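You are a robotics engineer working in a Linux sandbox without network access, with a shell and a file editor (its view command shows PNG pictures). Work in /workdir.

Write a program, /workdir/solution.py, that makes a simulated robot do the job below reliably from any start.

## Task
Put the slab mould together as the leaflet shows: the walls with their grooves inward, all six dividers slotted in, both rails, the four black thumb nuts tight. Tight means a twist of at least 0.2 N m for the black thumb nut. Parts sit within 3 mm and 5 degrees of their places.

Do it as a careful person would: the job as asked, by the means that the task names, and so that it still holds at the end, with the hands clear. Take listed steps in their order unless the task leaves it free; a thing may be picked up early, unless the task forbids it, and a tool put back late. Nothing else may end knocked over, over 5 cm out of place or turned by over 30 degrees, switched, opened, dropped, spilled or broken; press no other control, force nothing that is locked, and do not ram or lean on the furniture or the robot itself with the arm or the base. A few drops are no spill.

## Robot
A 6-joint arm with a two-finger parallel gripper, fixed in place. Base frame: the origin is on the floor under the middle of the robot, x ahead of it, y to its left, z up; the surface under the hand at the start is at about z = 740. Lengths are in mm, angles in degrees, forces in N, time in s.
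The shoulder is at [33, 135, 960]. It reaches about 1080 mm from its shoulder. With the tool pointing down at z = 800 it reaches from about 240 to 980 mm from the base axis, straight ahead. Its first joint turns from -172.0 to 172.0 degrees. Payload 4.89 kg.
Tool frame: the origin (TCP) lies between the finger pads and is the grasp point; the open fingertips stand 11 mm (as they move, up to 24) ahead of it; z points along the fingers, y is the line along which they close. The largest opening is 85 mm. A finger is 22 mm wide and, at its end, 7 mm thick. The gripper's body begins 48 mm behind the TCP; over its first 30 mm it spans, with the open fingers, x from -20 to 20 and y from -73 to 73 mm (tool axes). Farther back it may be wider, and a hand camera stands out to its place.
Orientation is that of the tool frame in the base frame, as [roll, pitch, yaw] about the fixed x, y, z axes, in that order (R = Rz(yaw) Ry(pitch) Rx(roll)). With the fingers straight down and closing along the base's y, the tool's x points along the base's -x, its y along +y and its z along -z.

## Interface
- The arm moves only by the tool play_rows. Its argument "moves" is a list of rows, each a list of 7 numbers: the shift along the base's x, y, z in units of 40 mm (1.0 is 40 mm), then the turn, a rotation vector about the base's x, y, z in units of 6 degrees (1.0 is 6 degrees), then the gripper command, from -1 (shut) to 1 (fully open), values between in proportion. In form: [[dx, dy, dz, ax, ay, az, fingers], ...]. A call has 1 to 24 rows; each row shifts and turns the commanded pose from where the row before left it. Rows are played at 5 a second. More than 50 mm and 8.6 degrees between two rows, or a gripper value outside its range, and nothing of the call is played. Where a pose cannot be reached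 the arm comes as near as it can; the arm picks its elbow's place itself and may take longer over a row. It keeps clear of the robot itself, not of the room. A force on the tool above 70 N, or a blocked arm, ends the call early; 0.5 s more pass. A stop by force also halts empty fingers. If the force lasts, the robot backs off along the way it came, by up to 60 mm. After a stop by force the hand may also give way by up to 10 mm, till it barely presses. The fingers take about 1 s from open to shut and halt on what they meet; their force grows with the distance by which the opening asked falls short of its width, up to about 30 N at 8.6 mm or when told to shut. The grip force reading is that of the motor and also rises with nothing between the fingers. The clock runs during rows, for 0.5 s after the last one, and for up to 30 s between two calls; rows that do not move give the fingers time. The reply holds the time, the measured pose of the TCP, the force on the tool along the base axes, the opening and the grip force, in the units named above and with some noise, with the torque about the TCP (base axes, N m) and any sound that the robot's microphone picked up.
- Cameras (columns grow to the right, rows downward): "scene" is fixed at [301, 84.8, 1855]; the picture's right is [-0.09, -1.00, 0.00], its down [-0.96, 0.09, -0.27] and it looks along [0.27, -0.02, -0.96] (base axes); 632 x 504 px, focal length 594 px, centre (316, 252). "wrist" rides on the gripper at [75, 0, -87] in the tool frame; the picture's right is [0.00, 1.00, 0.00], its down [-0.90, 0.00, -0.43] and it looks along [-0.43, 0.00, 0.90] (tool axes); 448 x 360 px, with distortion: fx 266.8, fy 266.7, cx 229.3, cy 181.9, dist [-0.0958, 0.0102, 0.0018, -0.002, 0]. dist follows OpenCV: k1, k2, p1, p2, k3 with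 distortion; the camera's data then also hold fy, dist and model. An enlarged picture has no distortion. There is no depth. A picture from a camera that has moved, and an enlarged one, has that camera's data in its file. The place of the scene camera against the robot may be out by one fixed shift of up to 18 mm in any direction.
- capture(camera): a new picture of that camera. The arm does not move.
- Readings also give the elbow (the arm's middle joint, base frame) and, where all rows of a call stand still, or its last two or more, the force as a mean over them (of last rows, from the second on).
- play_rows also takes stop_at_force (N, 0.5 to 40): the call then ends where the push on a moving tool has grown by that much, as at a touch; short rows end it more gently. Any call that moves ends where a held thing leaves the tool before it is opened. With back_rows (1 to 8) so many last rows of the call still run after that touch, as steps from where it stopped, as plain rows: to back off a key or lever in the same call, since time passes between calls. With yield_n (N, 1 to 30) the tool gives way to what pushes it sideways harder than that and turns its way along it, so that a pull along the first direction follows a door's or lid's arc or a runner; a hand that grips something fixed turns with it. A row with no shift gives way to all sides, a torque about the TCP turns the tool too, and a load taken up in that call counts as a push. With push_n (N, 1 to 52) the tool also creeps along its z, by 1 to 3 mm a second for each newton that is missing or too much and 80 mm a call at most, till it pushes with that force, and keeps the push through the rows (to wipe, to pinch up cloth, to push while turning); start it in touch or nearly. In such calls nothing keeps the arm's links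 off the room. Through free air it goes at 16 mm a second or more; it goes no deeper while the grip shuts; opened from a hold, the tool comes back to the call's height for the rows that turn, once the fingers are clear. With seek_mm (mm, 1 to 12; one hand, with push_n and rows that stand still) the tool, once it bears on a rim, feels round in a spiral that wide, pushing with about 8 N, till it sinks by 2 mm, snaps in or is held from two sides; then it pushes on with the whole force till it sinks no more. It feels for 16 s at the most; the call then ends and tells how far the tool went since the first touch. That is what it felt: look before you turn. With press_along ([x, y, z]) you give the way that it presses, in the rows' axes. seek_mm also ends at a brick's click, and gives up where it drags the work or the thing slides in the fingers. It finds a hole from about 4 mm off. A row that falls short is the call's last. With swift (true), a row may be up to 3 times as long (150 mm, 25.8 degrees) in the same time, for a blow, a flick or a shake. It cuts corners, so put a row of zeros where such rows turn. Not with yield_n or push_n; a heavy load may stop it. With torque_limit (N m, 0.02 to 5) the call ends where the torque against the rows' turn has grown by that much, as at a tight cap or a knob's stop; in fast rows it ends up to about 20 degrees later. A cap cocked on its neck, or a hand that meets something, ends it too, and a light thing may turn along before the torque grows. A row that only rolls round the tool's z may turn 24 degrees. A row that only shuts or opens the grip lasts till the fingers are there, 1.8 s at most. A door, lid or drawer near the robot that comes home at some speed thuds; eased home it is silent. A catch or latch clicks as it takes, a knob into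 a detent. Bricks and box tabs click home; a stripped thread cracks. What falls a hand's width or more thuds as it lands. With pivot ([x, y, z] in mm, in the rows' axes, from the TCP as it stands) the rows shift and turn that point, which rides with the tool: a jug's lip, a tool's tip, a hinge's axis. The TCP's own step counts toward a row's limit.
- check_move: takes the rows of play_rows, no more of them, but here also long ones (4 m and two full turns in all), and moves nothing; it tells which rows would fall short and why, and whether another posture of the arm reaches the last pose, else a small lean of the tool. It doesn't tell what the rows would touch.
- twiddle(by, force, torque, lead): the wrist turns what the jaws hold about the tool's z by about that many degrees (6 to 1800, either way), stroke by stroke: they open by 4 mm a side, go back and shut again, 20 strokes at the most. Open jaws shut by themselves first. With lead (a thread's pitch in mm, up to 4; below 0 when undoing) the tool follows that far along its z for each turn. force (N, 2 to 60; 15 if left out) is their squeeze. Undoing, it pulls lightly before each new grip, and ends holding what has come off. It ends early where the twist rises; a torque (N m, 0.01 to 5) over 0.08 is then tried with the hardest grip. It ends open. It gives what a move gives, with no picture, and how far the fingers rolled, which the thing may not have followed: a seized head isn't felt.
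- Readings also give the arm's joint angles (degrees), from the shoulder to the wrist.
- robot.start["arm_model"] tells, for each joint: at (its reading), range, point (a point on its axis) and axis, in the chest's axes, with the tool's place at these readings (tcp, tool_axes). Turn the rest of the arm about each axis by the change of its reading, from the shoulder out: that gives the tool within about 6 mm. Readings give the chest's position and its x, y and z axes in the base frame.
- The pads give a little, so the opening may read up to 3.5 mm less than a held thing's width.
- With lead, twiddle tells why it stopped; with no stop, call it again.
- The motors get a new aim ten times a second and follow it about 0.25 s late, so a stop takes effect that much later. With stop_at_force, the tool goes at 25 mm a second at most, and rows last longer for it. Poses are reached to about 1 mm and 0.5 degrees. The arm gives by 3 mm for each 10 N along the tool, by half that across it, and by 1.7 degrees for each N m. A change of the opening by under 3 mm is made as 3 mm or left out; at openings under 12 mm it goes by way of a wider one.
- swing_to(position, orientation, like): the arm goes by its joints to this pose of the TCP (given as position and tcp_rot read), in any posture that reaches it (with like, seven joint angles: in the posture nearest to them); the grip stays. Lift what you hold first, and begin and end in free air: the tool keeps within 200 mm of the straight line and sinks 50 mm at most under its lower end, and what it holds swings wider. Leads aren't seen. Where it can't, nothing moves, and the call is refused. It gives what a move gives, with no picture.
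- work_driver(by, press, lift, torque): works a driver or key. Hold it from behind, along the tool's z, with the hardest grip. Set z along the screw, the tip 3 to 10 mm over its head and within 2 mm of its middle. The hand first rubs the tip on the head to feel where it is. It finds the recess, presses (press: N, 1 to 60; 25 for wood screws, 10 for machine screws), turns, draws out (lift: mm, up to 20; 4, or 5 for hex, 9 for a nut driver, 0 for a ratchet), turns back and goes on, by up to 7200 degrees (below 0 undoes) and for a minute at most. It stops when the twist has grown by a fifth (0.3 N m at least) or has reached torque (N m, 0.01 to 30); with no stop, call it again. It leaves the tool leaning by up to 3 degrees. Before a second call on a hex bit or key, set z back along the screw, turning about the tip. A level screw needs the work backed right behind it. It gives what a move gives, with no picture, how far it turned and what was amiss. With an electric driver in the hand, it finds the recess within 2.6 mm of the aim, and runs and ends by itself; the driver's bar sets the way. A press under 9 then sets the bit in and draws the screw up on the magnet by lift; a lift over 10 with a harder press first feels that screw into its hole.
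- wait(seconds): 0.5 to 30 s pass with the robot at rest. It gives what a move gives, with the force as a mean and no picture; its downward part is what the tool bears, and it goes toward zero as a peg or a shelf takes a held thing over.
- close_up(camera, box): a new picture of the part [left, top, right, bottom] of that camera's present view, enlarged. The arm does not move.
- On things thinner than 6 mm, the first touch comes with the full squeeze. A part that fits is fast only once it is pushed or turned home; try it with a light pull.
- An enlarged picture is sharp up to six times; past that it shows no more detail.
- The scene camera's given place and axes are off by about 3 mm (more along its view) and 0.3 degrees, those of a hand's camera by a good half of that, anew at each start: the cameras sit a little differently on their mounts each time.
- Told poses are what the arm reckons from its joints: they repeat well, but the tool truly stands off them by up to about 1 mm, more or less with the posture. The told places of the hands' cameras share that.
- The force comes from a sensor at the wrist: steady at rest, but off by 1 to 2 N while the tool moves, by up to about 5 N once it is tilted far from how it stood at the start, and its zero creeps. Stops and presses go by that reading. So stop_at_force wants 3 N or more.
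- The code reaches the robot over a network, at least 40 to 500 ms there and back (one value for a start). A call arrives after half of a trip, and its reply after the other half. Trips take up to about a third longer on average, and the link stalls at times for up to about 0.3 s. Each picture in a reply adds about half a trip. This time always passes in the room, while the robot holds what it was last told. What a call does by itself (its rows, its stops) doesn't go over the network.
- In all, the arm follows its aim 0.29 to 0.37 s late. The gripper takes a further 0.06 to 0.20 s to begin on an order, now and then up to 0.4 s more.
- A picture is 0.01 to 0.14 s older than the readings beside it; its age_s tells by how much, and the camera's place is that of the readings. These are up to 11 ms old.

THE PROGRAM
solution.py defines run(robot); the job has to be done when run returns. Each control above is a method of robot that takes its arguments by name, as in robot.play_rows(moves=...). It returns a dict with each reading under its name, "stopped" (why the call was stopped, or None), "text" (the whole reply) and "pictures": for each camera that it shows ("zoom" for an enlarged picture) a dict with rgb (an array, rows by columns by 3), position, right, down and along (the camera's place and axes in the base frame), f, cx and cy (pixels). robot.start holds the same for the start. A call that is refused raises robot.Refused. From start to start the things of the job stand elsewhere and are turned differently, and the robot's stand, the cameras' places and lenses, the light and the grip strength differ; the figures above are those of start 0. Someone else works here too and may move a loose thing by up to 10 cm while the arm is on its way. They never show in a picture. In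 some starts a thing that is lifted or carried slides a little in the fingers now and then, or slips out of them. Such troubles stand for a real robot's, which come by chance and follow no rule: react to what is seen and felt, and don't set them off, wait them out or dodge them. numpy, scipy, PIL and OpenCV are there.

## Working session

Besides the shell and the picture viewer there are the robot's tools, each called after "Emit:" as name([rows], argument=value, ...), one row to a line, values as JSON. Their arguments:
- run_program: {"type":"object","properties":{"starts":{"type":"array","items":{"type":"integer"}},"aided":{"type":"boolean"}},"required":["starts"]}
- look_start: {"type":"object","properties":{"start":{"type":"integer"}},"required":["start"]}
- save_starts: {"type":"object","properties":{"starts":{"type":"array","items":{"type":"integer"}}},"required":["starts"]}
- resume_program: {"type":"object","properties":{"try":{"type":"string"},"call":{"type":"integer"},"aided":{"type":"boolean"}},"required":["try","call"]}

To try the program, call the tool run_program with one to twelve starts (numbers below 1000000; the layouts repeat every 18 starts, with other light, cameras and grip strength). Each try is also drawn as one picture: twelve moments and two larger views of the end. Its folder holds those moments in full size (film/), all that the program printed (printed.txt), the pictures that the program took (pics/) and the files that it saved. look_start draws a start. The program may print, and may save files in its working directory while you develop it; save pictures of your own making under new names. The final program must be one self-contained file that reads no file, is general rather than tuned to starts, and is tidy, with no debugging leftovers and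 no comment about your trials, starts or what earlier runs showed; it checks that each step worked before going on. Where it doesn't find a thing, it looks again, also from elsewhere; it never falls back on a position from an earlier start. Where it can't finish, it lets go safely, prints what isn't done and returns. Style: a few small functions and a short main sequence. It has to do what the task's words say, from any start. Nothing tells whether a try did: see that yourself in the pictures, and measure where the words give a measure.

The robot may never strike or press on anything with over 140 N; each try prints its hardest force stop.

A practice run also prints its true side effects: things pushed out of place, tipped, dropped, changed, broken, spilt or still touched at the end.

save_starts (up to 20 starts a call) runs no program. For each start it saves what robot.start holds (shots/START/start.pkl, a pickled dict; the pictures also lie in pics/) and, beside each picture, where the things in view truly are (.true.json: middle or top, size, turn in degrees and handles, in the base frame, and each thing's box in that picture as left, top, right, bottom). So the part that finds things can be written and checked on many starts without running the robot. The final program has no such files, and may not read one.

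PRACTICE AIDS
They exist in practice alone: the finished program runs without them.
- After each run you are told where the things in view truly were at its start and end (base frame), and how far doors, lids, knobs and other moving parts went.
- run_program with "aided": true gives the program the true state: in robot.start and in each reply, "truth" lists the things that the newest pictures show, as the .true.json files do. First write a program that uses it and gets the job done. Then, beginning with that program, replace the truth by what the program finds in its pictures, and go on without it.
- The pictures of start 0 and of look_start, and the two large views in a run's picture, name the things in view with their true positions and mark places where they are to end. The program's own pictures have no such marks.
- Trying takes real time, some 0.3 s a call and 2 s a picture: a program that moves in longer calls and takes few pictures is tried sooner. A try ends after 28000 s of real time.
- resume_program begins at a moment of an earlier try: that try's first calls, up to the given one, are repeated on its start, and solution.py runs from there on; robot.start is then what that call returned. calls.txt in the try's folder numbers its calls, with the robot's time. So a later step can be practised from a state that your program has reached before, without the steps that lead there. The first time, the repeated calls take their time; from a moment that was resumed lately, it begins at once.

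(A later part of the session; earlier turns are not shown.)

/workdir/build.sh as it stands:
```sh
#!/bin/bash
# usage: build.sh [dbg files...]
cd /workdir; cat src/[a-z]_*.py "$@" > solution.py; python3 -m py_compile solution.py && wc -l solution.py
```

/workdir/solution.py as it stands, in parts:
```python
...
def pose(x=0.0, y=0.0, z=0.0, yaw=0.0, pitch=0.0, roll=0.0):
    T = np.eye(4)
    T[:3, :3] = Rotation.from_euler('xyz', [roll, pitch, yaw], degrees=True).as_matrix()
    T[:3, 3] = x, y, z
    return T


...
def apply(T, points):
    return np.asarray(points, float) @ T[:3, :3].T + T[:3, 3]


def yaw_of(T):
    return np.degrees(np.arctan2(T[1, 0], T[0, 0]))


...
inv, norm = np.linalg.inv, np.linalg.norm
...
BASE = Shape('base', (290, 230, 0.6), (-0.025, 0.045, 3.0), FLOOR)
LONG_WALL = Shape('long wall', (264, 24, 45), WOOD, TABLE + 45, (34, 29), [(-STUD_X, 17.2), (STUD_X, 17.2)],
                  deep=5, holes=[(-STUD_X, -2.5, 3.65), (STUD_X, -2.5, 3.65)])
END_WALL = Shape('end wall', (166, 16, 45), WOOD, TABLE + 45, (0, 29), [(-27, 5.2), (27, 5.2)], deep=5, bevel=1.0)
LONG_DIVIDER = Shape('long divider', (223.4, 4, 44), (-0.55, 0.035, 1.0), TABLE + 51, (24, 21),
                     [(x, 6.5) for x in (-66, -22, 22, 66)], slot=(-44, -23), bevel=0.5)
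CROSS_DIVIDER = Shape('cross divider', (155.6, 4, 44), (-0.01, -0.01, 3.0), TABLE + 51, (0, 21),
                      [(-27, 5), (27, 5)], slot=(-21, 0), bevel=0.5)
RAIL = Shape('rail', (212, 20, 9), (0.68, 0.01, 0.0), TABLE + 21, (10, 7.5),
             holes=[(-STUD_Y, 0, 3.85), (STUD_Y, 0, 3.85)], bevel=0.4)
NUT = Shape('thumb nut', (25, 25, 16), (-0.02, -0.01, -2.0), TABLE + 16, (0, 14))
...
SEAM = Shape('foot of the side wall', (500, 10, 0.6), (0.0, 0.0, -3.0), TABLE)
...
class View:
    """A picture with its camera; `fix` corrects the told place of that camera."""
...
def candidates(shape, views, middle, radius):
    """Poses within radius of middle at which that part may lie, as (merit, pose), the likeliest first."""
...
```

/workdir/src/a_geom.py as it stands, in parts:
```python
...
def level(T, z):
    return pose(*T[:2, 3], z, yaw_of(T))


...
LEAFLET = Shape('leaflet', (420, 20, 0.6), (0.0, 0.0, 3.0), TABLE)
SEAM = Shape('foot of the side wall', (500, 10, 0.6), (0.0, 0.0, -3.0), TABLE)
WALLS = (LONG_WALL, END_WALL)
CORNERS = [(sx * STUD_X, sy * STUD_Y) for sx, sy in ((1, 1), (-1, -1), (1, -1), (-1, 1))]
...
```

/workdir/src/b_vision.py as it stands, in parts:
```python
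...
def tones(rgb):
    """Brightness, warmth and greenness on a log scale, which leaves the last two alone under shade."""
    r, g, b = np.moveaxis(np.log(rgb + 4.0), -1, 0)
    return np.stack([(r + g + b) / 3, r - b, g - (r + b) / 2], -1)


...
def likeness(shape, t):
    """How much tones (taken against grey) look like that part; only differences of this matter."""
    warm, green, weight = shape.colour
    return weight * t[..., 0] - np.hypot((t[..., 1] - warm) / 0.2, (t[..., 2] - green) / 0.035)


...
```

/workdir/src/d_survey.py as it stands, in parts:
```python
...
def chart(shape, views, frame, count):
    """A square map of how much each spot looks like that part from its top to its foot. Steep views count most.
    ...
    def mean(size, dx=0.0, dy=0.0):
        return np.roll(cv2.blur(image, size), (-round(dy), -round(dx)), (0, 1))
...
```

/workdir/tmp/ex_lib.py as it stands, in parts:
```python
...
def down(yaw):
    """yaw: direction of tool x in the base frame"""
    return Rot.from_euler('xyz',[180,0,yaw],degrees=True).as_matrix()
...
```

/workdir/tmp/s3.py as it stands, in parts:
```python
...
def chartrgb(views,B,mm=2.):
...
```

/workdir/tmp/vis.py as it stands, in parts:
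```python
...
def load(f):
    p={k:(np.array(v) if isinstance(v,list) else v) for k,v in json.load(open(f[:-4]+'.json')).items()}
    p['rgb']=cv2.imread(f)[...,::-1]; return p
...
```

Emit:
run_program(starts=[45,46,47,48,49,50,51,52,71], aided=true)

```text
start 45: the program ran to its end; ended at 94 s after 76 calls; force stops 0; side effects: none; picture: runs/022_start45/film.png
truly, at the start (base frame, mm): slab mould base middle [537.0, -104.0, 784.0], turned -91.0 degrees; long wall middle [355.0, 279.0, 762.0], turned -127.0 degrees; end wall middle [674.0, -416.0, 762.0], turned -104.0 degrees; long divider middle [528.0, -404.0, 769.0], turned -108.0 degrees; clamp rail middle [620.0, 166.0, 756.0], turned -90.0 degrees; long wall middle [530.0, 225.0, 762.0], turned 104.0 degrees; end wall middle [830.0, -409.0, 762.0], turned -163.0 degrees; long divider middle [561.0, -414.0, 769.0], turned -108.0 degrees; clamp rail middle [674.0, 166.0, 756.0], turned -90.0 degrees; cross divider middle [399.0, -360.0, 769.0], turned -108.0 degrees; cross divider middle [432.0, -371.0, 769.0], turned -108.0 degrees; cross divider middle [464.0, -382.0, 769.0], turned -108.0 degrees; cross divider middle [496.0, -393.0, 769.0], turned -108.0 degrees; black thumb nut middle [863.0, 288.0, 748.0], turned -70.0 degrees; black thumb nut middle [626.0, 400.0, 748.0], turned -51.0 degrees; black thumb nut middle [790.0, 204.0, 748.0], turned 153.0 degrees
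truly, at the end (base frame, mm): slab mould base middle [537.0, -104.0, 784.0], turned -91.0 degrees; long wall middle [355.0, 279.0, 762.0], turned -127.0 degrees; end wall middle [674.0, -416.0, 762.0], turned -104.0 degrees; long divider middle [528.0, -404.0, 769.0], turned -108.0 degrees; clamp rail middle [620.0, 166.0, 756.0], turned -90.0 degrees; long wall middle [530.0, 225.0, 762.0], turned 104.0 degrees; end wall middle [830.0, -409.0, 762.0], turned -163.0 degrees; long divider middle [561.0, -414.0, 769.0], turned -108.0 degrees; clamp rail middle [674.0, 166.0, 756.0], turned -90.0 degrees; cross divider middle [399.0, -360.0, 769.0], turned -108.0 degrees; cross divider middle [432.0, -371.0, 769.0], turned -108.0 degrees; cross divider middle [464.0, -382.0, 769.0], turned -108.0 degrees; cross divider middle [496.0, -393.0, 769.0], turned -108.0 degrees; black thumb nut middle [863.0, 288.0, 748.0], turned -70.0 degrees; black thumb nut middle [626.0, 400.0, 748.0], turned -51.0 degrees; black thumb nut middle [790.0, 204.0, 748.0], turned 153.0 degrees
fix [ 1.56 -0.59 -1.95 -0.01 -0.18  0.08  1.32  0.23  0.    0.09  0.02 -0.15] rms 0.141 6
mount [ 7.50808732e+01  5.01602650e-02 -8.76327410e+01] [-0.09765638  0.77671189  0.        ]

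start 46: the program ran to its end; ended at 91 s after 76 calls; force stops 0; side effects: none; picture: runs/022_start46/film.png
truly, at the start (base frame, mm): slab mould base middle [620.0, -68.0, 784.0], turned -81.0 degrees; long wall middle [549.0, 307.0, 762.0], turned -95.0 degrees; end wall middle [704.0, -343.0, 762.0], turned -71.0 degrees; long divider middle [536.0, -367.0, 769.0], turned -96.0 degrees; clamp rail middle [627.0, 267.0, 756.0], turned -96.0 degrees; long wall middle [379.0, 107.0, 762.0], turned 89.0 degrees; end wall middle [860.0, -341.0, 762.0], turned -159.0 degrees; long divider middle [570.0, -370.0, 769.0], turned -96.0 degrees; clamp rail middle [680.0, 261.0, 756.0], turned -96.0 degrees; cross divider middle [401.0, -353.0, 769.0], turned -96.0 degrees; cross divider middle [434.0, -356.0, 769.0], turned -96.0 degrees; cross divider middle [468.0, -360.0, 769.0], turned -96.0 degrees; cross divider middle [502.0, -363.0, 769.0], turned -96.0 degrees; black thumb nut middle [632.0, 407.0, 748.0], turned 114.0 degrees; black thumb nut middle [833.0, 261.0, 748.0], turned -78.0 degrees; black thumb nut middle [648.0, 463.0, 748.0], turned -95.0 degrees
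truly, at the end (base frame, mm): slab mould base middle [620.0, -68.0, 784.0], turned -81.0 degrees; long wall middle [549.0, 307.0, 762.0], turned -95.0 degrees; end wall middle [704.0, -343.0, 762.0], turned -71.0 degrees; long divider middle [536.0, -367.0, 769.0], turned -96.0 degrees; clamp rail middle [627.0, 267.0, 756.0], turned -96.0 degrees; long wall middle [379.0, 107.0, 762.0], turned 89.0 degrees; end wall middle [860.0, -341.0, 762.0], turned -159.0 degrees; long divider middle [570.0, -370.0, 769.0], turned -96.0 degrees; clamp rail middle [680.0, 261.0, 756.0], turned -96.0 degrees; cross divider middle [401.0, -353.0, 769.0], turned -96.0 degrees; cross divider middle [434.0, -356.0, 769.0], turned -96.0 degrees; cross divider middle [468.0, -360.0, 769.0], turned -96.0 degrees; cross divider middle [502.0, -363.0, 769.0], turned -96.0 degrees; black thumb nut middle [632.0, 407.0, 748.0], turned 114.0 degrees; black thumb nut middle [833.0, 261.0, 748.0], turned -78.0 degrees; black thumb nut middle [648.0, 463.0, 748.0], turned -95.0 degrees
fix [-1.01  0.68  2.54 -0.26  0.11 -0.04 -3.06 -0.87  0.   -0.02  0.06  0.11] rms 0.124 6
mount [ 7.49963858e+01 -9.10431516e-03 -8.74889920e+01] [0.53496093 0.00355644 0.        ]

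start 47: the program ran to its end; ended at 107 s after 74 calls; force stops 0; side effects: none; picture: runs/022_start47/film.png
truly, at the start (base frame, mm): slab mould base middle [619.0, 144.0, 784.0], turned -179.0 degrees; long wall middle [416.0, 471.0, 762.0], turned -39.0 degrees; end wall middle [790.0, -137.0, 762.0], turned -92.0 degrees; long divider middle [627.0, -135.0, 769.0], turned -85.0 degrees; clamp rail middle [648.0, 475.0, 756.0], turned -78.0 degrees; long wall middle [577.0, 501.0, 762.0], turned 90.0 degrees; end wall middle [936.0, -144.0, 762.0], turned -25.0 degrees; long divider middle [660.0, -132.0, 769.0], turned -85.0 degrees; clamp rail middle [701.0, 486.0, 756.0], turned -78.0 degrees; cross divider middle [491.0, -148.0, 769.0], turned -85.0 degrees; cross divider middle [525.0, -145.0, 769.0], turned -85.0 degrees; cross divider middle [559.0, -141.0, 769.0], turned -85.0 degrees; cross divider middle [593.0, -138.0, 769.0], turned -85.0 degrees; black thumb nut middle [808.0, 575.0, 748.0], turned 69.0 degrees; black thumb nut middle [680.0, 319.0, 748.0], turned 70.0 degrees; black thumb nut middle [618.0, 312.0, 748.0], turned -9.0 degrees
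truly, at the end (base frame, mm): slab mould base middle [619.0, 144.0, 784.0], turned -179.0 degrees; long wall middle [416.0, 471.0, 762.0], turned -39.0 degrees; end wall middle [790.0, -137.0, 762.0], turned -92.0 degrees; long divider middle [627.0, -135.0, 769.0], turned -85.0 degrees; clamp rail middle [648.0, 475.0, 756.0], turned -78.0 degrees; long wall middle [577.0, 501.0, 762.0], turned 90.0 degrees; end wall middle [936.0, -144.0, 762.0], turned -25.0 degrees; long divider middle [660.0, -132.0, 769.0], turned -85.0 degrees; clamp rail middle [701.0, 486.0, 756.0], turned -78.0 degrees; cross divider middle [491.0, -148.0, 769.0], turned -85.0 degrees; cross divider middle [525.0, -145.0, 769.0], turned -85.0 degrees; cross divider middle [559.0, -141.0, 769.0], turned -85.0 degrees; cross divider middle [593.0, -138.0, 769.0], turned -85.0 degrees; black thumb nut middle [808.0, 575.0, 748.0], turned 69.0 degrees; black thumb nut middle [680.0, 319.0, 748.0], turned 70.0 degrees; black thumb nut middle [618.0, 312.0, 748.0], turned -9.0 degrees
fix [-2.08  0.07  1.56 -0.1   0.1  -0.14  0.06 -2.01  0.   -0.11 -0.03  0.16] rms 0.099 6
mount [ 7.51356070e+01 -3.61926084e-02 -8.76732317e+01] [0.65879387 0.00583079 0.        ]

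start 48: the program ran to its end; ended at 112 s after 74 calls; force stops 0; side effects: none; picture: runs/022_start48/film.png
truly, at the start (base frame, mm): slab mould base middle [620.0, -81.0, 784.0], turned -6.0 degrees; long wall middle [470.0, 286.0, 762.0], turned -107.0 degrees; end wall middle [772.0, -374.0, 762.0], turned -70.0 degrees; long divider middle [653.0, -350.0, 769.0], turned -73.0 degrees; clamp rail middle [716.0, 250.0, 756.0], turned -90.0 degrees; long wall middle [600.0, 213.0, 762.0], turned -86.0 degrees; end wall middle [886.0, -381.0, 762.0], turned 71.0 degrees; long divider middle [685.0, -340.0, 769.0], turned -73.0 degrees; clamp rail middle [770.0, 250.0, 756.0], turned -90.0 degrees; cross divider middle [522.0, -389.0, 769.0], turned -73.0 degrees; cross divider middle [555.0, -379.0, 769.0], turned -73.0 degrees; cross divider middle [588.0, -369.0, 769.0], turned -73.0 degrees; cross divider middle [620.0, -360.0, 769.0], turned -73.0 degrees; black thumb nut middle [724.0, 85.0, 748.0], turned 26.0 degrees; black thumb nut middle [793.0, 425.0, 748.0], turned 72.0 degrees; black thumb nut middle [673.0, 411.0, 748.0], turned -6.0 degrees
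truly, at the end (base frame, mm): slab mould base middle [620.0, -81.0, 784.0], turned -6.0 degrees; long wall middle [470.0, 286.0, 762.0], turned -107.0 degrees; long divider middle [653.0, -350.0, 769.0], turned -73.0 degrees; clamp rail middle [716.0, 250.0, 756.0], turned -90.0 degrees; long wall middle [600.0, 213.0, 762.0], turned -86.0 degrees; end wall middle [886.0, -381.0, 762.0], turned 71.0 degrees; long divider middle [685.0, -340.0, 769.0], turned -73.0 degrees; clamp rail middle [770.0, 250.0, 756.0], turned -90.0 degrees; cross divider middle [522.0, -389.0, 769.0], turned -73.0 degrees; cross divider middle [555.0, -379.0, 769.0], turned -73.0 degrees; cross divider middle [588.0, -369.0, 769.0], turned -73.0 degrees; cross divider middle [620.0, -360.0, 769.0], turned -73.0 degrees; black thumb nut middle [724.0, 85.0, 748.0], turned 26.0 degrees; black thumb nut middle [793.0, 425.0, 748.0], turned 72.0 degrees; black thumb nut middle [673.0, 411.0, 748.0], turned -6.0 degrees; black thumb nut middle [845.0, -71.0, 748.0], turned -77.0 degrees
fix [ 0.13  1.43 -0.62 -0.05  0.05 -0.08 -1.05  0.77 -0.   -0.07  0.11  0.11] rms 0.101 6
mount [ 7.50958664e+01  2.51108219e-02 -8.75568592e+01] [ 0.52315012 -0.50056733  0.        ]

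start 49: the program ran to its end; ended at 83 s after 74 calls; force stops 0; side effects: none; picture: runs/022_start49/film.png
truly, at the start (base frame, mm): slab mould base middle [590.0, -15.0, 784.0], turned -173.0 degrees; long wall middle [496.0, 290.0, 762.0], turned -72.0 degrees; end wall middle [754.0, -258.0, 762.0], turned -78.0 degrees; long divider middle [652.0, -333.0, 769.0], turned -101.0 degrees; clamp rail middle [666.0, 322.0, 756.0], turned -97.0 degrees; long wall middle [585.0, 347.0, 762.0], turned 92.0 degrees; end wall middle [872.0, -351.0, 762.0], turned -44.0 degrees; long divider middle [685.0, -339.0, 769.0], turned -101.0 degrees; clamp rail middle [720.0, 316.0, 756.0], turned -97.0 degrees; cross divider middle [519.0, -306.0, 769.0], turned -101.0 degrees; cross divider middle [552.0, -313.0, 769.0], turned -101.0 degrees; cross divider middle [585.0, -319.0, 769.0], turned -101.0 degrees; cross divider middle [619.0, -326.0, 769.0], turned -101.0 degrees; black thumb nut middle [754.0, 158.0, 748.0], turned 34.0 degrees; black thumb nut middle [836.0, 207.0, 748.0], turned -36.0 degrees; black thumb nut middle [869.0, 271.0, 748.0], turned -135.0 degrees
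truly, at the end (base frame, mm): slab mould base middle [590.0, -15.0, 784.0], turned -173.0 degrees; long wall middle [496.0, 290.0, 762.0], turned -72.0 degrees; clamp rail middle [666.0, 322.0, 756.0], turned -97.0 degrees; long wall middle [585.0, 347.0, 762.0], turned 92.0 degrees; end wall middle [872.0, -351.0, 762.0], turned -44.0 degrees; clamp rail middle [720.0, 316.0, 756.0], turned -97.0 degrees; cross divider middle [519.0, -306.0, 769.0], turned -101.0 degrees; cross divider middle [552.0, -313.0, 769.0], turned -101.0 degrees; cross divider middle [585.0, -319.0, 769.0], turned -101.0 degrees; black thumb nut middle [754.0, 158.0, 748.0], turned 34.0 degrees; black thumb nut middle [836.0, 207.0, 748.0], turned -36.0 degrees; black thumb nut middle [869.0, 271.0, 748.0], turned -135.0 degrees; black thumb nut middle [779.0, 51.0, 748.0], turned 167.0 degrees; slab mould leaflet middle [926.0, -37.0, 873.0], turned -90.0 degrees; divider rack middle [602.0, -323.0, 750.0], turned -101.0 degrees
fix [-1.13  2.24 -0.61  0.03  0.17 -0.16  0.8  -1.55 -0.   -0.07  0.08  0.22] rms 0.119 6
mount [ 7.54083193e+01 -1.20793085e-02 -8.73521947e+01] [0.62578792 0.68869482 0.        ]

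start 50: the program ran to its end; ended at 119 s after 74 calls; force stops 0; side effects: none; picture: runs/022_start50/film.png
truly, at the start (base frame, mm): slab mould base middle [597.0, -174.0, 784.0], turned -88.0 degrees; long wall middle [405.0, 119.0, 762.0], turned 130.0 degrees; end wall middle [775.0, -213.0, 762.0], turned 95.0 degrees; long divider middle [642.0, -480.0, 769.0], turned -56.0 degrees; clamp rail middle [636.0, 105.0, 756.0], turned -83.0 degrees; long wall middle [557.0, 183.0, 762.0], turned 92.0 degrees; end wall middle [857.0, -489.0, 762.0], turned 25.0 degrees; long divider middle [671.0, -462.0, 769.0], turned -56.0 degrees; clamp rail middle [690.0, 112.0, 756.0], turned -83.0 degrees; cross divider middle [529.0, -556.0, 769.0], turned -56.0 degrees; cross divider middle [557.0, -537.0, 769.0], turned -56.0 degrees; cross divider middle [586.0, -518.0, 769.0], turned -56.0 degrees; cross divider middle [614.0, -499.0, 769.0], turned -56.0 degrees; black thumb nut middle [772.0, -79.0, 748.0], turned 121.0 degrees; black thumb nut middle [789.0, 49.0, 748.0], turned -94.0 degrees; black thumb nut middle [552.0, 6.0, 748.0], turned -5.0 degrees
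truly, at the end (base frame, mm): slab mould base middle [597.0, -174.0, 784.0], turned -88.0 degrees; long wall middle [405.0, 119.0, 762.0], turned 130.0 degrees; end wall middle [775.0, -213.0, 762.0], turned 95.0 degrees; long divider middle [642.0, -480.0, 769.0], turned -56.0 degrees; clamp rail middle [636.0, 105.0, 756.0], turned -83.0 degrees; long wall middle [557.0, 183.0, 762.0], turned 92.0 degrees; end wall middle [857.0, -489.0, 762.0], turned 25.0 degrees; long divider middle [671.0, -462.0, 769.0], turned -56.0 degrees; clamp rail middle [690.0, 112.0, 756.0], turned -83.0 degrees; cross divider middle [529.0, -556.0, 769.0], turned -56.0 degrees; cross divider middle [557.0, -537.0, 769.0], turned -56.0 degrees; cross divider middle [586.0, -518.0, 769.0], turned -56.0 degrees; cross divider middle [614.0, -499.0, 769.0], turned -56.0 degrees; black thumb nut middle [772.0, -79.0, 748.0], turned 121.0 degrees; black thumb nut middle [789.0, 49.0, 748.0], turned -94.0 degrees; black thumb nut middle [552.0, 6.0, 748.0], turned -5.0 degrees
fix [-1.11  0.62  2.24 -0.08  0.29 -0.4  -1.78 -1.22  0.   -0.32  0.12  0.49] rms 1.06 5
mount [ 7.50734527e+01  6.79580399e-02 -8.75895806e+01] [-0.98498775 -0.00507908  0.        ]

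start 51: the program ran to its end; ended at 113 s after 78 calls; force stops 0; side effects: none; picture: runs/022_start51/film.png
truly, at the start (base frame, mm): slab mould base middle [514.0, -182.0, 784.0], turned -179.0 degrees; long wall middle [520.0, 100.0, 762.0], turned 123.0 degrees; end wall middle [818.0, -431.0, 762.0], turned 94.0 degrees; long divider middle [605.0, -545.0, 769.0], turned -102.0 degrees; clamp rail middle [717.0, 117.0, 756.0], turned -89.0 degrees; long wall middle [658.0, 115.0, 762.0], turned 88.0 degrees; end wall middle [754.0, -144.0, 762.0], turned -63.0 degrees; long divider middle [638.0, -552.0, 769.0], turned -102.0 degrees; clamp rail middle [771.0, 118.0, 756.0], turned -89.0 degrees; cross divider middle [472.0, -516.0, 769.0], turned -102.0 degrees; cross divider middle [505.0, -524.0, 769.0], turned -102.0 degrees; cross divider middle [538.0, -531.0, 769.0], turned -102.0 degrees; cross divider middle [571.0, -538.0, 769.0], turned -102.0 degrees; black thumb nut middle [964.0, 133.0, 748.0], turned -163.0 degrees; black thumb nut middle [854.0, 65.0, 748.0], turned 173.0 degrees; black thumb nut middle [910.0, 51.0, 748.0], turned -141.0 degrees
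truly, at the end (base frame, mm): slab mould base middle [514.0, -182.0, 784.0], turned -179.0 degrees; long wall middle [520.0, 100.0, 762.0], turned 123.0 degrees; end wall middle [818.0, -431.0, 762.0], turned 94.0 degrees; long divider middle [605.0, -545.0, 769.0], turned -102.0 degrees; clamp rail middle [717.0, 117.0, 756.0], turned -89.0 degrees; long wall middle [658.0, 115.0, 762.0], turned 88.0 degrees; end wall middle [754.0, -144.0, 762.0], turned -63.0 degrees; long divider middle [638.0, -552.0, 769.0], turned -102.0 degrees; clamp rail middle [771.0, 118.0, 756.0], turned -89.0 degrees; cross divider middle [472.0, -516.0, 769.0], turned -102.0 degrees; cross divider middle [505.0, -524.0, 769.0], turned -102.0 degrees; cross divider middle [538.0, -531.0, 769.0], turned -102.0 degrees; cross divider middle [571.0, -538.0, 769.0], turned -102.0 degrees; black thumb nut middle [964.0, 133.0, 748.0], turned -163.0 degrees; black thumb nut middle [854.0, 65.0, 748.0], turned 173.0 degrees; black thumb nut middle [910.0, 51.0, 748.0], turned -141.0 degrees
fix [ 1.47  0.2  -1.68  0.05 -0.04  0.1   1.    1.31 -0.    0.07 -0.07 -0.11] rms 0.115 6
mount [ 7.50963535e+01  3.84741547e-02 -8.76792086e+01] [0.20950677 0.85391882 0.        ]

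start 52: the program ran to its end; ended at 95 s after 76 calls; force stops 0; side effects: none; picture: runs/022_start52/film.png
truly, at the start (base frame, mm): slab mould base middle [616.0, -276.0, 784.0], turned -166.0 degrees; long wall middle [512.0, -34.0, 762.0], turned -172.0 degrees; end wall middle [831.0, -488.0, 762.0], turned 86.0 degrees; long divider middle [734.0, -552.0, 769.0], turned -91.0 degrees; clamp rail middle [701.0, 69.0, 756.0], turned -91.0 degrees; long wall middle [964.0, 125.0, 762.0], turned 95.0 degrees; end wall middle [892.0, -552.0, 762.0], turned -90.0 degrees; long divider middle [768.0, -552.0, 769.0], turned -91.0 degrees; clamp rail middle [755.0, 69.0, 756.0], turned -91.0 degrees; cross divider middle [598.0, -550.0, 769.0], turned -91.0 degrees; cross divider middle [632.0, -550.0, 769.0], turned -91.0 degrees; cross divider middle [666.0, -551.0, 769.0], turned -91.0 degrees; cross divider middle [700.0, -551.0, 769.0], turned -91.0 degrees; black thumb nut middle [610.0, 185.0, 748.0], turned -94.0 degrees; black thumb nut middle [754.0, -87.0, 748.0], turned 129.0 degrees; black thumb nut middle [823.0, -146.0, 748.0], turned 2.0 degrees
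truly, at the end (base frame, mm): slab mould base middle [616.0, -276.0, 784.0], turned -166.0 degrees; long wall middle [512.0, -34.0, 762.0], turned -172.0 degrees; end wall middle [831.0, -488.0, 762.0], turned 86.0 degrees; long divider middle [734.0, -552.0, 769.0], turned -91.0 degrees; clamp rail middle [701.0, 69.0, 756.0], turned -91.0 degrees; long wall middle [964.0, 125.0, 762.0], turned 95.0 degrees; end wall middle [892.0, -552.0, 762.0], turned -90.0 degrees; long divider middle [768.0, -552.0, 769.0], turned -91.0 degrees; clamp rail middle [755.0, 69.0, 756.0], turned -91.0 degrees; cross divider middle [598.0, -550.0, 769.0], turned -91.0 degrees; cross divider middle [632.0, -550.0, 769.0], turned -91.0 degrees; cross divider middle [666.0, -551.0, 769.0], turned -91.0 degrees; cross divider middle [700.0, -551.0, 769.0], turned -91.0 degrees; black thumb nut middle [610.0, 185.0, 748.0], turned -94.0 degrees; black thumb nut middle [754.0, -87.0, 748.0], turned 129.0 degrees; black thumb nut middle [823.0, -146.0, 748.0], turned 2.0 degrees
fix [-0.04  0.1  -0.99 -0.15  0.01  0.03 -0.04 -0.21  0.    0.1  -0.04 -0.02] rms 0.137 6
mount [ 7.50746519e+01 -1.80070075e-03 -8.76962990e+01] [-0.1130249  -0.92818988  0.        ]

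start 71: the program ran to its end; ended at 97 s after 74 calls; force stops 0; side effects: none; picture: runs/022_start71/film.png
truly, at the start (base frame, mm): slab mould base middle [600.0, -397.0, 784.0], turned -147.0 degrees; long wall middle [519.0, -171.0, 762.0], turned 56.0 degrees; end wall middle [455.0, -661.0, 762.0], turned -136.0 degrees; long divider middle [366.0, -601.0, 769.0], turned -139.0 degrees; clamp rail middle [842.0, -170.0, 756.0], turned -136.0 degrees; long wall middle [1070.0, -255.0, 762.0], turned 128.0 degrees; end wall middle [505.0, -723.0, 762.0], turned -126.0 degrees; long divider middle [389.0, -627.0, 769.0], turned -139.0 degrees; clamp rail middle [879.0, -209.0, 756.0], turned -136.0 degrees; cross divider middle [277.0, -498.0, 769.0], turned -139.0 degrees; cross divider middle [300.0, -524.0, 769.0], turned -139.0 degrees; cross divider middle [322.0, -549.0, 769.0], turned -139.0 degrees; cross divider middle [344.0, -575.0, 769.0], turned -139.0 degrees; black thumb nut middle [764.0, -117.0, 748.0], turned 163.0 degrees; black thumb nut middle [797.0, -75.0, 748.0], turned 0.0 degrees; black thumb nut middle [669.0, -123.0, 748.0], turned -38.0 degrees
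truly, at the end (base frame, mm): slab mould base middle [600.0, -397.0, 784.0], turned -147.0 degrees; long wall middle [519.0, -171.0, 762.0], turned 56.0 degrees; end wall middle [455.0, -661.0, 762.0], turned -136.0 degrees; long divider middle [366.0, -601.0, 769.0], turned -139.0 degrees; clamp rail middle [842.0, -170.0, 756.0], turned -136.0 degrees; long wall middle [1070.0, -255.0, 762.0], turned 128.0 degrees; end wall middle [505.0, -723.0, 762.0], turned -126.0 degrees; long divider middle [389.0, -627.0, 769.0], turned -139.0 degrees; clamp rail middle [879.0, -209.0, 756.0], turned -136.0 degrees; cross divider middle [277.0, -498.0, 769.0], turned -139.0 degrees; cross divider middle [300.0, -524.0, 769.0], turned -139.0 degrees; cross divider middle [322.0, -549.0, 769.0], turned -139.0 degrees; cross divider middle [344.0, -575.0, 769.0], turned -139.0 degrees; black thumb nut middle [764.0, -117.0, 748.0], turned 163.0 degrees; black thumb nut middle [797.0, -75.0, 748.0], turned 0.0 degrees; black thumb nut middle [669.0, -123.0, 748.0], turned -38.0 degrees
fix [-2.43  0.03  1.85  0.11 -0.16  0.02 -2.84  1.31  0.   -0.12 -0.27 -0.06] rms 0.175 6
mount [ 75.15395566   0.12241368 -87.61682219] [0.85127919 0.1577761  0.        ]
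```

```bash
cd /workdir
cat > tmp/rec.py <<'EOF'
import pickle,sys,glob,time,json
sys.path.insert(0,'/workdir');sys.path.insert(0,'/workdir/tmp')
from solution import *
np.set_printoptions(suppress=True,linewidth=220)
NAMES={'slab mould base':BASE,'long wall':LONG_WALL,'end wall':END_WALL,'long divider':LONG_DIVIDER,'cross divider':CROSS_DIVIDER,'clamp rail':RAIL,'black thumb nut':NUT}
def unpack(D,key='views'):
    out=[]
    for d in D[key]:
        t=d['told']; out.append(View(dict(rgb=d['rgb'],position=t[:3,3],right=t[:3,0],down=t[:3,1],along=t[:3,2],f=d['f'],cx=d['centre'][0]+.5,cy=d['centre'][1]+.5),D['grey'],D.get('fix',np.eye(4))))
    return out
def truth(s):
    T={}
    for k in range(s%18,s%18+1):
      for cam in ('scene','wrist'):
        for t in json.load(open(f'shots/{k}/pics/000_{cam}.true.json'))['things']:
            if t['name'] in NAMES: T[tuple(t['centre'])]=(NAMES[t['name']],pose(*t['centre'][:2],NAMES[t['name']].rest,t['yaw']+180))
    return list(T.values())
def err(shape,T,tr):
    K=min((K for sh,K in tr if sh is shape),key=lambda K:norm((K-T)[:2,3]))
    d=inv(K)@T
    return d[0,3],d[1,3],0 if shape is NUT else (yaw_of(d)+90)%180-90
COUNT={BASE:1,LONG_WALL:2,END_WALL:2,LONG_DIVIDER:2,CROSS_DIVIDER:4,RAIL:2,NUT:4}
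EOF
cat > tmp/s4.py <<'EOF'
from rec import *
for f in sorted(glob.glob('runs/022_start*/log.pkl')):
    s=int(f.split('start')[1].split('/')[0]); D=pickle.load(open(f,'rb')); views=unpack(D); tr=truth(s); B=D['board']
    t=time.time(); out=[]
    for shape,n in COUNT.items():
        c=candidates(shape,views,apply(B,(0,-200,0))[:2],620)
        out.append(shape.name[:6]+' '+' '.join('%.1f%s'%(m,'' if np.hypot(*err(shape,T,tr)[:2])<20 else '*') for m,T in c[:n+2])+' e%d'%max([0]+[e for e in [np.hypot(*err(shape,T,tr)[:2]) for m,T in c[:n]] if e<20]))
    c=candidates(SEAM,views,apply(B,(-550,-150,0))[:2],70)
    print(s,'|'.join(out),round(time.time()-t),'seam',[(round(float(m),1),int(apply(inv(B),T[:3,3])[0]),int(apply(inv(B),T[:3,3])[1]),round(float(yaw_of(T)),1)) for m,T in c[:2]],round(float(yaw_of(B)),1))
EOF
python3 tmp/s4.py
```

```text
45 base 2.3 0.5* 0.4* e5|long w 2.7 2.5 1.3* 1.3* e3|end wa 2.6 2.5 1.9* 1.8* e3|long d 1.5 0.7* 0.6 0.6* e0|cross  1.3 0.7* 0.6* 0.6* 0.5* 0.5* e0|rail 1.9 1.9 1.2* 0.9* e3|thumb  1.1* 1.1* 1.0* 0.8* 0.8 0.8* e0 13 seam [(0.6, -527, -215, -180.0)] -94.9
46 base 2.3 0.7* 0.5* e2|long w 2.7 2.4 1.3* 1.3* e1|end wa 2.6 2.6 2.0* 1.7* e2|long d 1.2 0.8 0.5* 0.4* e0|cross  1.4 0.6 0.6* 0.6* 0.5* 0.5* e0|rail 1.9 1.7 1.0* 0.9* e2|thumb  1.3* 1.2* 1.1* 1.1* 1.0 1.0* e0 13 seam [(0.7, -523, -88, -96.6), (0.7, -484, -127, -93.8)] -88.3
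47 base 2.3 1.0* 0.6* e2|long w 2.6 2.4 1.3* 1.3* e2|end wa 2.5 2.3 1.8* 1.7* e1|long d 2.1 0.9 0.7* 0.6* e1|cross  1.1 0.7* 0.7* 0.7* 0.6* 0.5* e2|rail 2.1 1.8 1.1* 1.1* e2|thumb  1.4* 1.2* 1.2* 1.0* 1.0* 1.0* e0 15 seam [(0.6, -525, -184, -79.2), (0.5, -529, -166, -84.7)] -90.5
48 base 2.4 0.7* 0.5* e1|long w 2.6 2.5 1.5* 1.4* e2|end wa 2.7 2.7 2.0* 1.7* e4|long d 1.5 0.8 0.6* 0.4* e2|cross  1.0 0.7 0.6* 0.6* 0.6* 0.5* e2|rail 2.1 2.0 1.0* 0.8* e1|thumb  2.2* 2.0* 1.9* 1.8* 1.3* 1.3* e0 12 seam [(0.7, -486, -135, -91.1), (0.6, -490, -120, -95.7)] -90.5
49 base 2.3 0.7* 0.5* e4|long w 2.7 2.7 1.3* 1.3* e1|end wa 2.6 2.4 1.9* 1.7* e3|long d 2.0 1.5 0.6* 0.5* e2|cross  0.7 0.6* 0.6* 0.5* 0.5* 0.5* e2|rail 2.1 1.9 1.1* 1.0* e4|thumb  1.5* 1.3* 1.3* 1.3* 1.2* 1.2 e0 14 seam [(0.7, -549, -108, -97.5), (0.6, -548, -91, -103.0)] -90.5
50 base 2.1 0.8* 0.5* e1|long w 2.7 2.3 1.4* 1.4* e2|end wa 2.6 2.5 1.9* 1.6* e1|long d 1.4 1.2 0.6* 0.6* e1|cross  0.6 0.6* 0.6* 0.6* 0.5 0.5* e0|rail 2.0 1.6 1.0* 0.9* e1|thumb  2.1* 1.7* 1.6* 1.3* 1.2* 1.2* e0 15 seam [(0.4, -487, -178, -92.0), (0.4, -486, -133, -92.9)] -90.5
51 base 2.3 0.7* 0.5* e2|long w 2.8 2.6 1.4* 1.4* e4|end wa 2.7 2.6 1.9* 1.8* e1|long d 1.0 0.8 0.5* 0.5* e1|cross  1.1 1.0 0.6* 0.6* 0.5* 0.5* e1|rail 2.1 1.8 1.1* 1.1* e2|thumb  2.3* 2.0* 1.3* 1.2* 1.2* 1.1* e0 15 seam [(0.7, -551, -82, -89.2), (0.6, -482, -134, -92.9)] -86.1
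52 base 2.4 0.9* 0.4* e2|long w 2.8 2.2 1.3* 1.2* e3|end wa 2.3 2.2 2.0* 1.0* e5|long d 2.1 1.7 0.7* 0.6* e2|cross  0.8* 0.7* 0.6* 0.6* 0.6 0.6* e0|rail 2.0 1.9 1.1* 0.9* e2|thumb  2.6* 2.6* 2.1* 1.3* 1.2* 1.2 e0 16 seam [(0.7, -512, -150, -92.9), (0.5, -512, -166, -87.4)] -90.5
71 base 2.4 0.5* 0.5* e2|long w 2.5 2.0 1.3* 1.3* e3|end wa 2.7 2.5 2.1* 0.9* e2|long d 2.0 1.0 0.7* 0.6* e1|cross  1.3 0.6* 0.6* 0.6* 0.5* 0.5* e1|rail 2.0 2.0 1.2* 0.8* e2|thumb  2.0* 1.4* 1.3* 1.2* 1.2* 1.1 e0 15 seam [(0.4, -486, -150, -125.0)] -134.2
```

```bash
cd /workdir && cat > tmp/s5.py <<'EOF'
from rec import *
rows=[]
for s in (45,50,52):
    D=pickle.load(open(f'runs/022_start{s}/log.pkl','rb')); views=unpack(D); tr=truth(s); B=D['board']
    ims=[]
    c=np.mean([K[:2,3] for sh,K in tr if sh in (LONG_DIVIDER,CROSS_DIVIDER)],0)
    for shape,mid,mm in ((LONG_DIVIDER,c,1.),(CROSS_DIVIDER,c,1.),(NUT,apply(B,(-250,-100,0))[:2],2.2),(SEAM,apply(B,(-450,-150,0))[:2],2.2)):
        fr=np.array([[mm,0,mid[0]-160*mm],[0,mm,mid[1]-160*mm],[0,0,1]])
        im=chart(shape,views,fr,320)-likeness(shape,np.zeros(3))
        ims.append(np.clip(im*50+60,0,255).astype(np.uint8))
    rows.append(np.hstack(ims))
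cv2.imwrite('tmp/m.png',np.vstack(rows))
EOF
python3 tmp/s5.py
```

```text
(no output)
```

View /workdir/tmp/m.png

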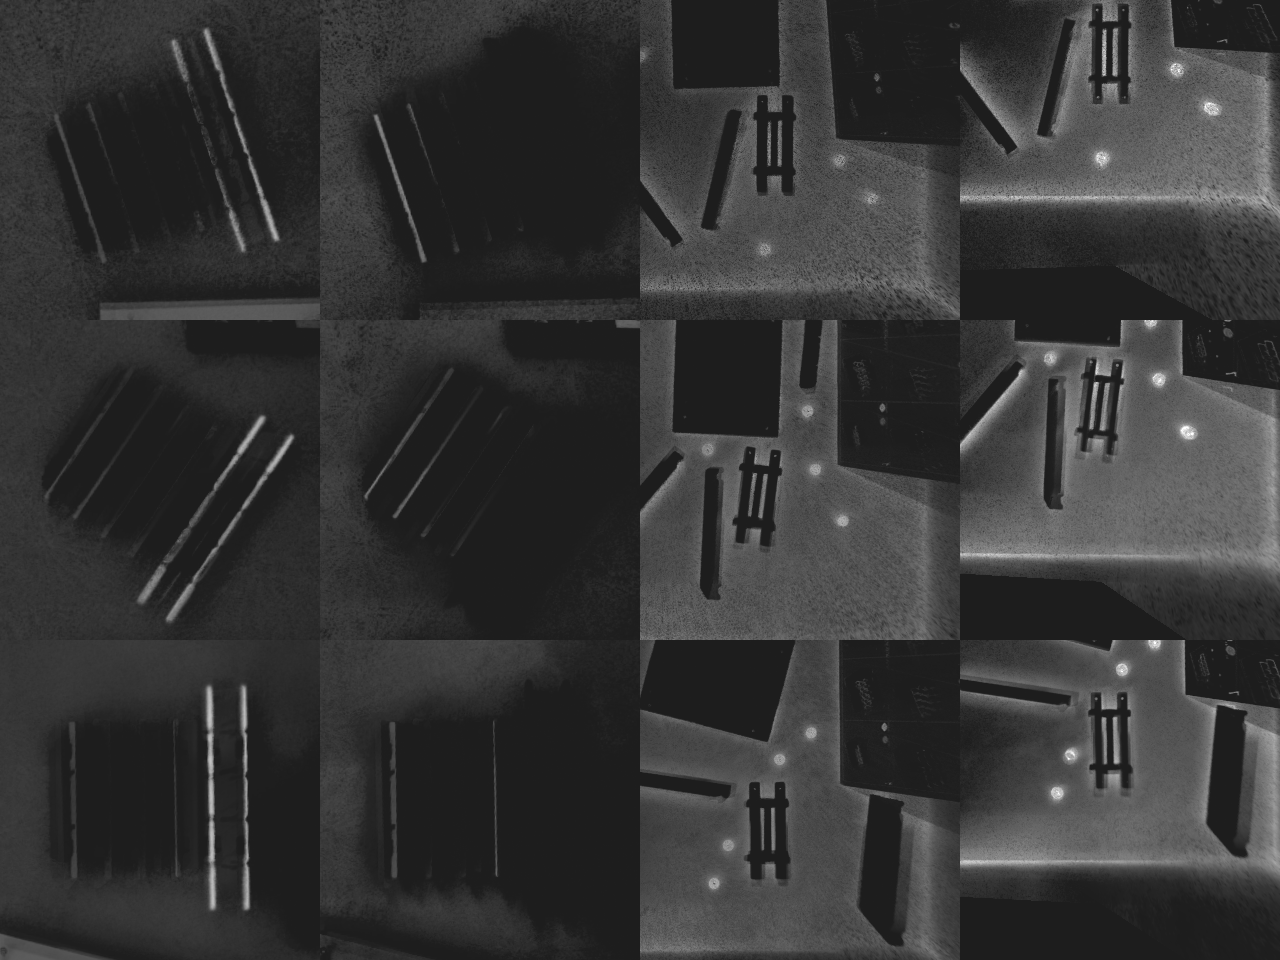

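```bash
cd /workdir && cat > src/d_survey.py <<'EOF'


# ---------------------------------------------------------------- finding things on the bench

def chart(shape, views, frame, count):
    """A square map of how much each spot looks like that part, at its top and lower down. Steep views count most.

    frame takes the map's pixels (column, row, 1) to places on the bench.
    """
    spots = np.dstack(np.meshgrid(range(count), range(count))) @ frame[:2, :2].T + frame[:2, 2]
    floor = likeness(shape, np.zeros(3)) - (2.0 if shape in DIVIDERS else 0.6)
    total, weights = 1e-6 * floor, 1e-6
    for view in views:
        rgb = cv2.GaussianBlur(view.rgb, (0, 0), np.clip(shape.size[1] / 18, 0.3, 1.4))
        like = np.maximum(likeness(shape, tones(rgb) - view.grey), floor).astype(np.float32)
        fade = cv2.distanceTransform(np.pad(np.ones(view.size[::-1] - 2, np.uint8), 1), cv2.DIST_C, 3).clip(0, 20)
        lens = np.array([[view.f, 0, view.centre[0]], [0, view.f, view.centre[1]], [0, 0, 1]])
        layers = []
        for z in (shape.rest, shape.rest - shape.size[2] * (0.1 if shape in DIVIDERS else 0.8)):
            H = lens @ inv(view.pose)[:3] @ np.insert(frame, 2, [0, 0, z], 0)
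            layers.append(cv2.warpPerspective(np.dstack([like, fade]), H, (count, count),
                                              flags=cv2.INTER_LINEAR | cv2.WARP_INVERSE_MAP))
        like, fade = np.moveaxis(np.minimum(*layers), -1, 0)
        weight = fade / (1 + ((spots - view.pose[:2, 3]) ** 2).sum(-1) / 200 ** 2) ** 3
        total, weights = total + weight * like, weights + weight
    return (total / weights).astype(np.float32)


def contrast(shape, image, mm):
    """By how much the part's footprint, laid along the rows at each pixel, stands out from what is around it."""
    length, width = (int(v / mm) // 2 * 2 + 1 for v in shape.size[:2] * (0.7 if shape is NUT else 1.0))
    strip, gap = int(np.clip(width // 2, 2, 4)), 3.0 if shape is NUT else 1.5

    def mean(size, dx=0.0, dy=0.0):
        return np.roll(cv2.blur(image, size), (-round(dy), -round(dx)), (0, 1))

    front, back = (mean((length, strip), dy=s * ((width + strip) / 2 + gap)) for s in (-1, 1))
    ends = np.maximum(*(mean((strip, width), dx=s * ((length + strip) / 2 + gap)) for s in (-1, 1)))
    sides = front if shape in (LEAFLET, SEAM) else np.maximum(front, back)
    return mean((length, width)) - (np.maximum(sides, ends) if shape is NUT else 0.75 * sides + 0.25 * ends)


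def candidates(shape, views, near, radius, turn=90.0):
    """Poses within radius and turn of `near` at which that part may lie, as (merit, pose), the likeliest first."""
    mm = float(np.clip(shape.size[1] / 5, 1.3, 2.5 if shape is NUT else 5.0))
    count = int(2 * (radius + shape.size[0] / 2 + 20) / mm)
    half, near = (count - 1) / 2, level(near, shape.rest)
    image = chart(shape, views, near[np.ix_((0, 1, 3), (0, 1, 3))] @ [[mm, 0, -mm * half], [0, mm, -mm * half], [0, 0, 1]], count)
    if shape is LEAFLET:
        image = cv2.morphologyEx(image, cv2.MORPH_CLOSE, np.ones((21, 21)))
    found, kept = [], []
    for yaw in [0.0] if shape is NUT else np.arange(-turn, turn, np.degrees(4 * mm / shape.size[0])):
        turned = cv2.warpAffine(image, cv2.getRotationMatrix2D((half, half), yaw, 1.0), (count, count),
                                borderMode=cv2.BORDER_REPLICATE)
        merit = contrast(shape, turned, mm)
        for row, column in np.argwhere((merit > 0.25) & (merit >= cv2.dilate(merit, np.ones((15, 15))))):
            if np.hypot(row - half, column - half) * mm < radius:
                found.append((merit[row, column], yaw, (column - half) * mm, (row - half) * mm))
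    for merit, yaw, x, y in sorted(found, reverse=True)[:1000]:
        T = near @ pose(yaw=yaw) @ pose(x, y)
        if len(kept) < 16 and not any(covers(shape, K, T) for _, K in kept):
            kept.append((merit, T))
    return kept


def covers(shape, T, other):
    """Whether the middle of the other pose lies on the part at T."""
    return (abs(apply(inv(T), other[:3, 3])[:2]) < shape.size[:2] / 2 + 10).all()
EOF
sed -i 's/^WALLS = (LONG_WALL, END_WALL)/WALLS, DIVIDERS = (LONG_WALL, END_WALL), (LONG_DIVIDER, CROSS_DIVIDER)/' src/a_geom.py; ./build.sh
sed -i 's/c=candidates(shape,views,apply(B,(0,-200,0))\[:2\],620)/c=candidates(shape,views,B@pose(0,-200),620)/; s/c=candidates(SEAM,views,apply(B,(-550,-150,0))\[:2\],70)/c=candidates(SEAM,views,B@pose(-550,-220,0,-90),65,8)/' tmp/s4.py; python3 tmp/s4.py
```

```text
905 solution.py
45 base 2.4 0.5* 0.4* e3|long w 2.9 2.5 1.4* 1.4* e2|end wa 2.6 2.5 1.9* 1.8* e3|long d 2.3 2.1 1.0* 1.0* e2|cross  2.4 2.1 2.1 2.0 1.0* 1.0* e1|rail 2.0 1.9 1.3* 1.0* e2|thumb  1.2 1.2 1.1 0.9* 0.8* 0.7* e4 17 seam [(0.9, -526, -238, 179.0)] -94.9
46 base 2.4 0.7* 0.5* e2|long w 2.8 2.6 1.4* 1.4* e1|end wa 2.7 2.6 2.2* 1.7* e3|long d 1.4 1.2 1.0* 0.9* e1|cross  2.6 2.3 2.2 1.8 1.0* 0.9* e0|rail 2.1 1.9 1.0* 1.0* e2|thumb  1.5 1.4* 1.4 1.3 0.7* 0.7* e2 18 seam [(0.7, -607, -207, 179.2)] -88.3
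47 base 2.4 0.9* 0.6* e3|long w 2.7 2.5 1.4* 1.4* e3|end wa 2.5 2.4 1.8* 1.7* e2|long d 2.8 2.3 0.9* 0.8* e1|cross  2.1 1.8 1.6 1.6 1.0* 1.0* e2|rail 2.3 1.8 1.2* 1.2* e2|thumb  1.4 1.0 0.8 0.8* 0.7* 0.7* e3 18 seam [] -90.5
48 base 2.4 0.5* 0.3* e4|long w 2.7 2.6 1.4* 1.4* e4|end wa 2.7 2.6 2.0* 1.8* e3|long d 2.1 1.8 1.0* 0.9* e1|cross  2.4 2.3 2.0 1.9 1.0* 1.0* e1|rail 2.1 1.9 1.0* 0.8* e2|thumb  1.9* 1.6 1.5 1.4* 1.3 1.0* e4 16 seam [(0.9, -581, -272, 179.7)] -90.5
49 base 2.3 0.7* 0.5* e4|long w 2.8 2.7 1.3* 1.3* e4|end wa 2.6 2.5 1.9* 1.7* e4|long d 2.5 2.1 0.9* 0.8* e2|cross  2.0 1.7 1.6 1.3 1.0* 1.0* e1|rail 2.1 2.0 1.1* 1.0* e3|thumb  1.6 1.5* 1.5 1.4 0.9* 0.9* e1 15 seam [] -90.5
50 base 2.2 0.8* 0.5* e2|long w 2.6 2.3 1.4* 1.4* e1|end wa 2.6 2.5 1.9* 1.7* e1|long d 2.4 2.0 0.9* 0.8* e2|cross  1.7 1.6 1.5 1.4 1.1* 1.0* e3|rail 2.0 1.7 1.0* 0.9* e1|thumb  1.8* 1.6* 1.3 1.3 0.9* 0.8* e1 15 seam [(0.3, -597, -230, 173.3)] -90.5
51 base 2.3 0.7* 0.5* e2|long w 2.7 2.7 1.4* 1.4* e2|end wa 2.6 2.6 2.0* 1.8* e1|long d 1.8 1.4 1.0* 1.0* e1|cross  2.4 2.3 2.0 2.0 1.0* 1.0* e1|rail 2.2 1.8 1.1* 1.1* e3|thumb  1.4* 1.3 1.3 1.3 0.9* 0.9* e5 16 seam [] -86.1
52 base 2.4 0.4* 0.3* e2|long w 2.7 2.2 1.3* 1.3* e3|end wa 2.3 2.3 1.9* 1.3* e3|long d 2.6 2.4 1.0* 0.9* e3|cross  2.5 2.1 1.9 1.1* 1.0* 1.0* e2|rail 2.1 2.0 1.1* 0.9* e1|thumb  1.5 1.4 1.3 1.1* 0.9* 0.8* e4 14 seam [(0.7, -585, -263, 177.9), (0.3, -564, -270, 172.4)] -90.5
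71 base 2.4 0.6* 0.5* e2|long w 2.8 2.0 1.4* 1.4* e2|end wa 2.7 2.5 2.1* 0.9* e2|long d 2.9 2.3 1.0* 1.0* e1|cross  2.1 1.8 1.7 1.7 1.0* 1.0* e2|rail 2.0 2.0 1.2* 0.8* e2|thumb  1.2 1.2 1.1 1.0* 0.7* 0.6* e2 16 seam [(0.9, -528, -238, 134.3)] -134.2
```

```bash
cd /workdir && cat > tmp/s6.py <<'EOF'
from rec import *
from s3 import chartrgb
ims=[]
for s in (47,49,51,52,50,46):
    D=pickle.load(open(f'runs/022_start{s}/log.pkl','rb')); views=unpack(D); B=D['board']
    ims.append(chartrgb(views,B,2.8))
cv2.imwrite('tmp/m.png',np.vstack([np.hstack(ims[:3]),np.hstack(ims[3:])]))
EOF
python3 tmp/s6.py
```

```text
(no output)
```

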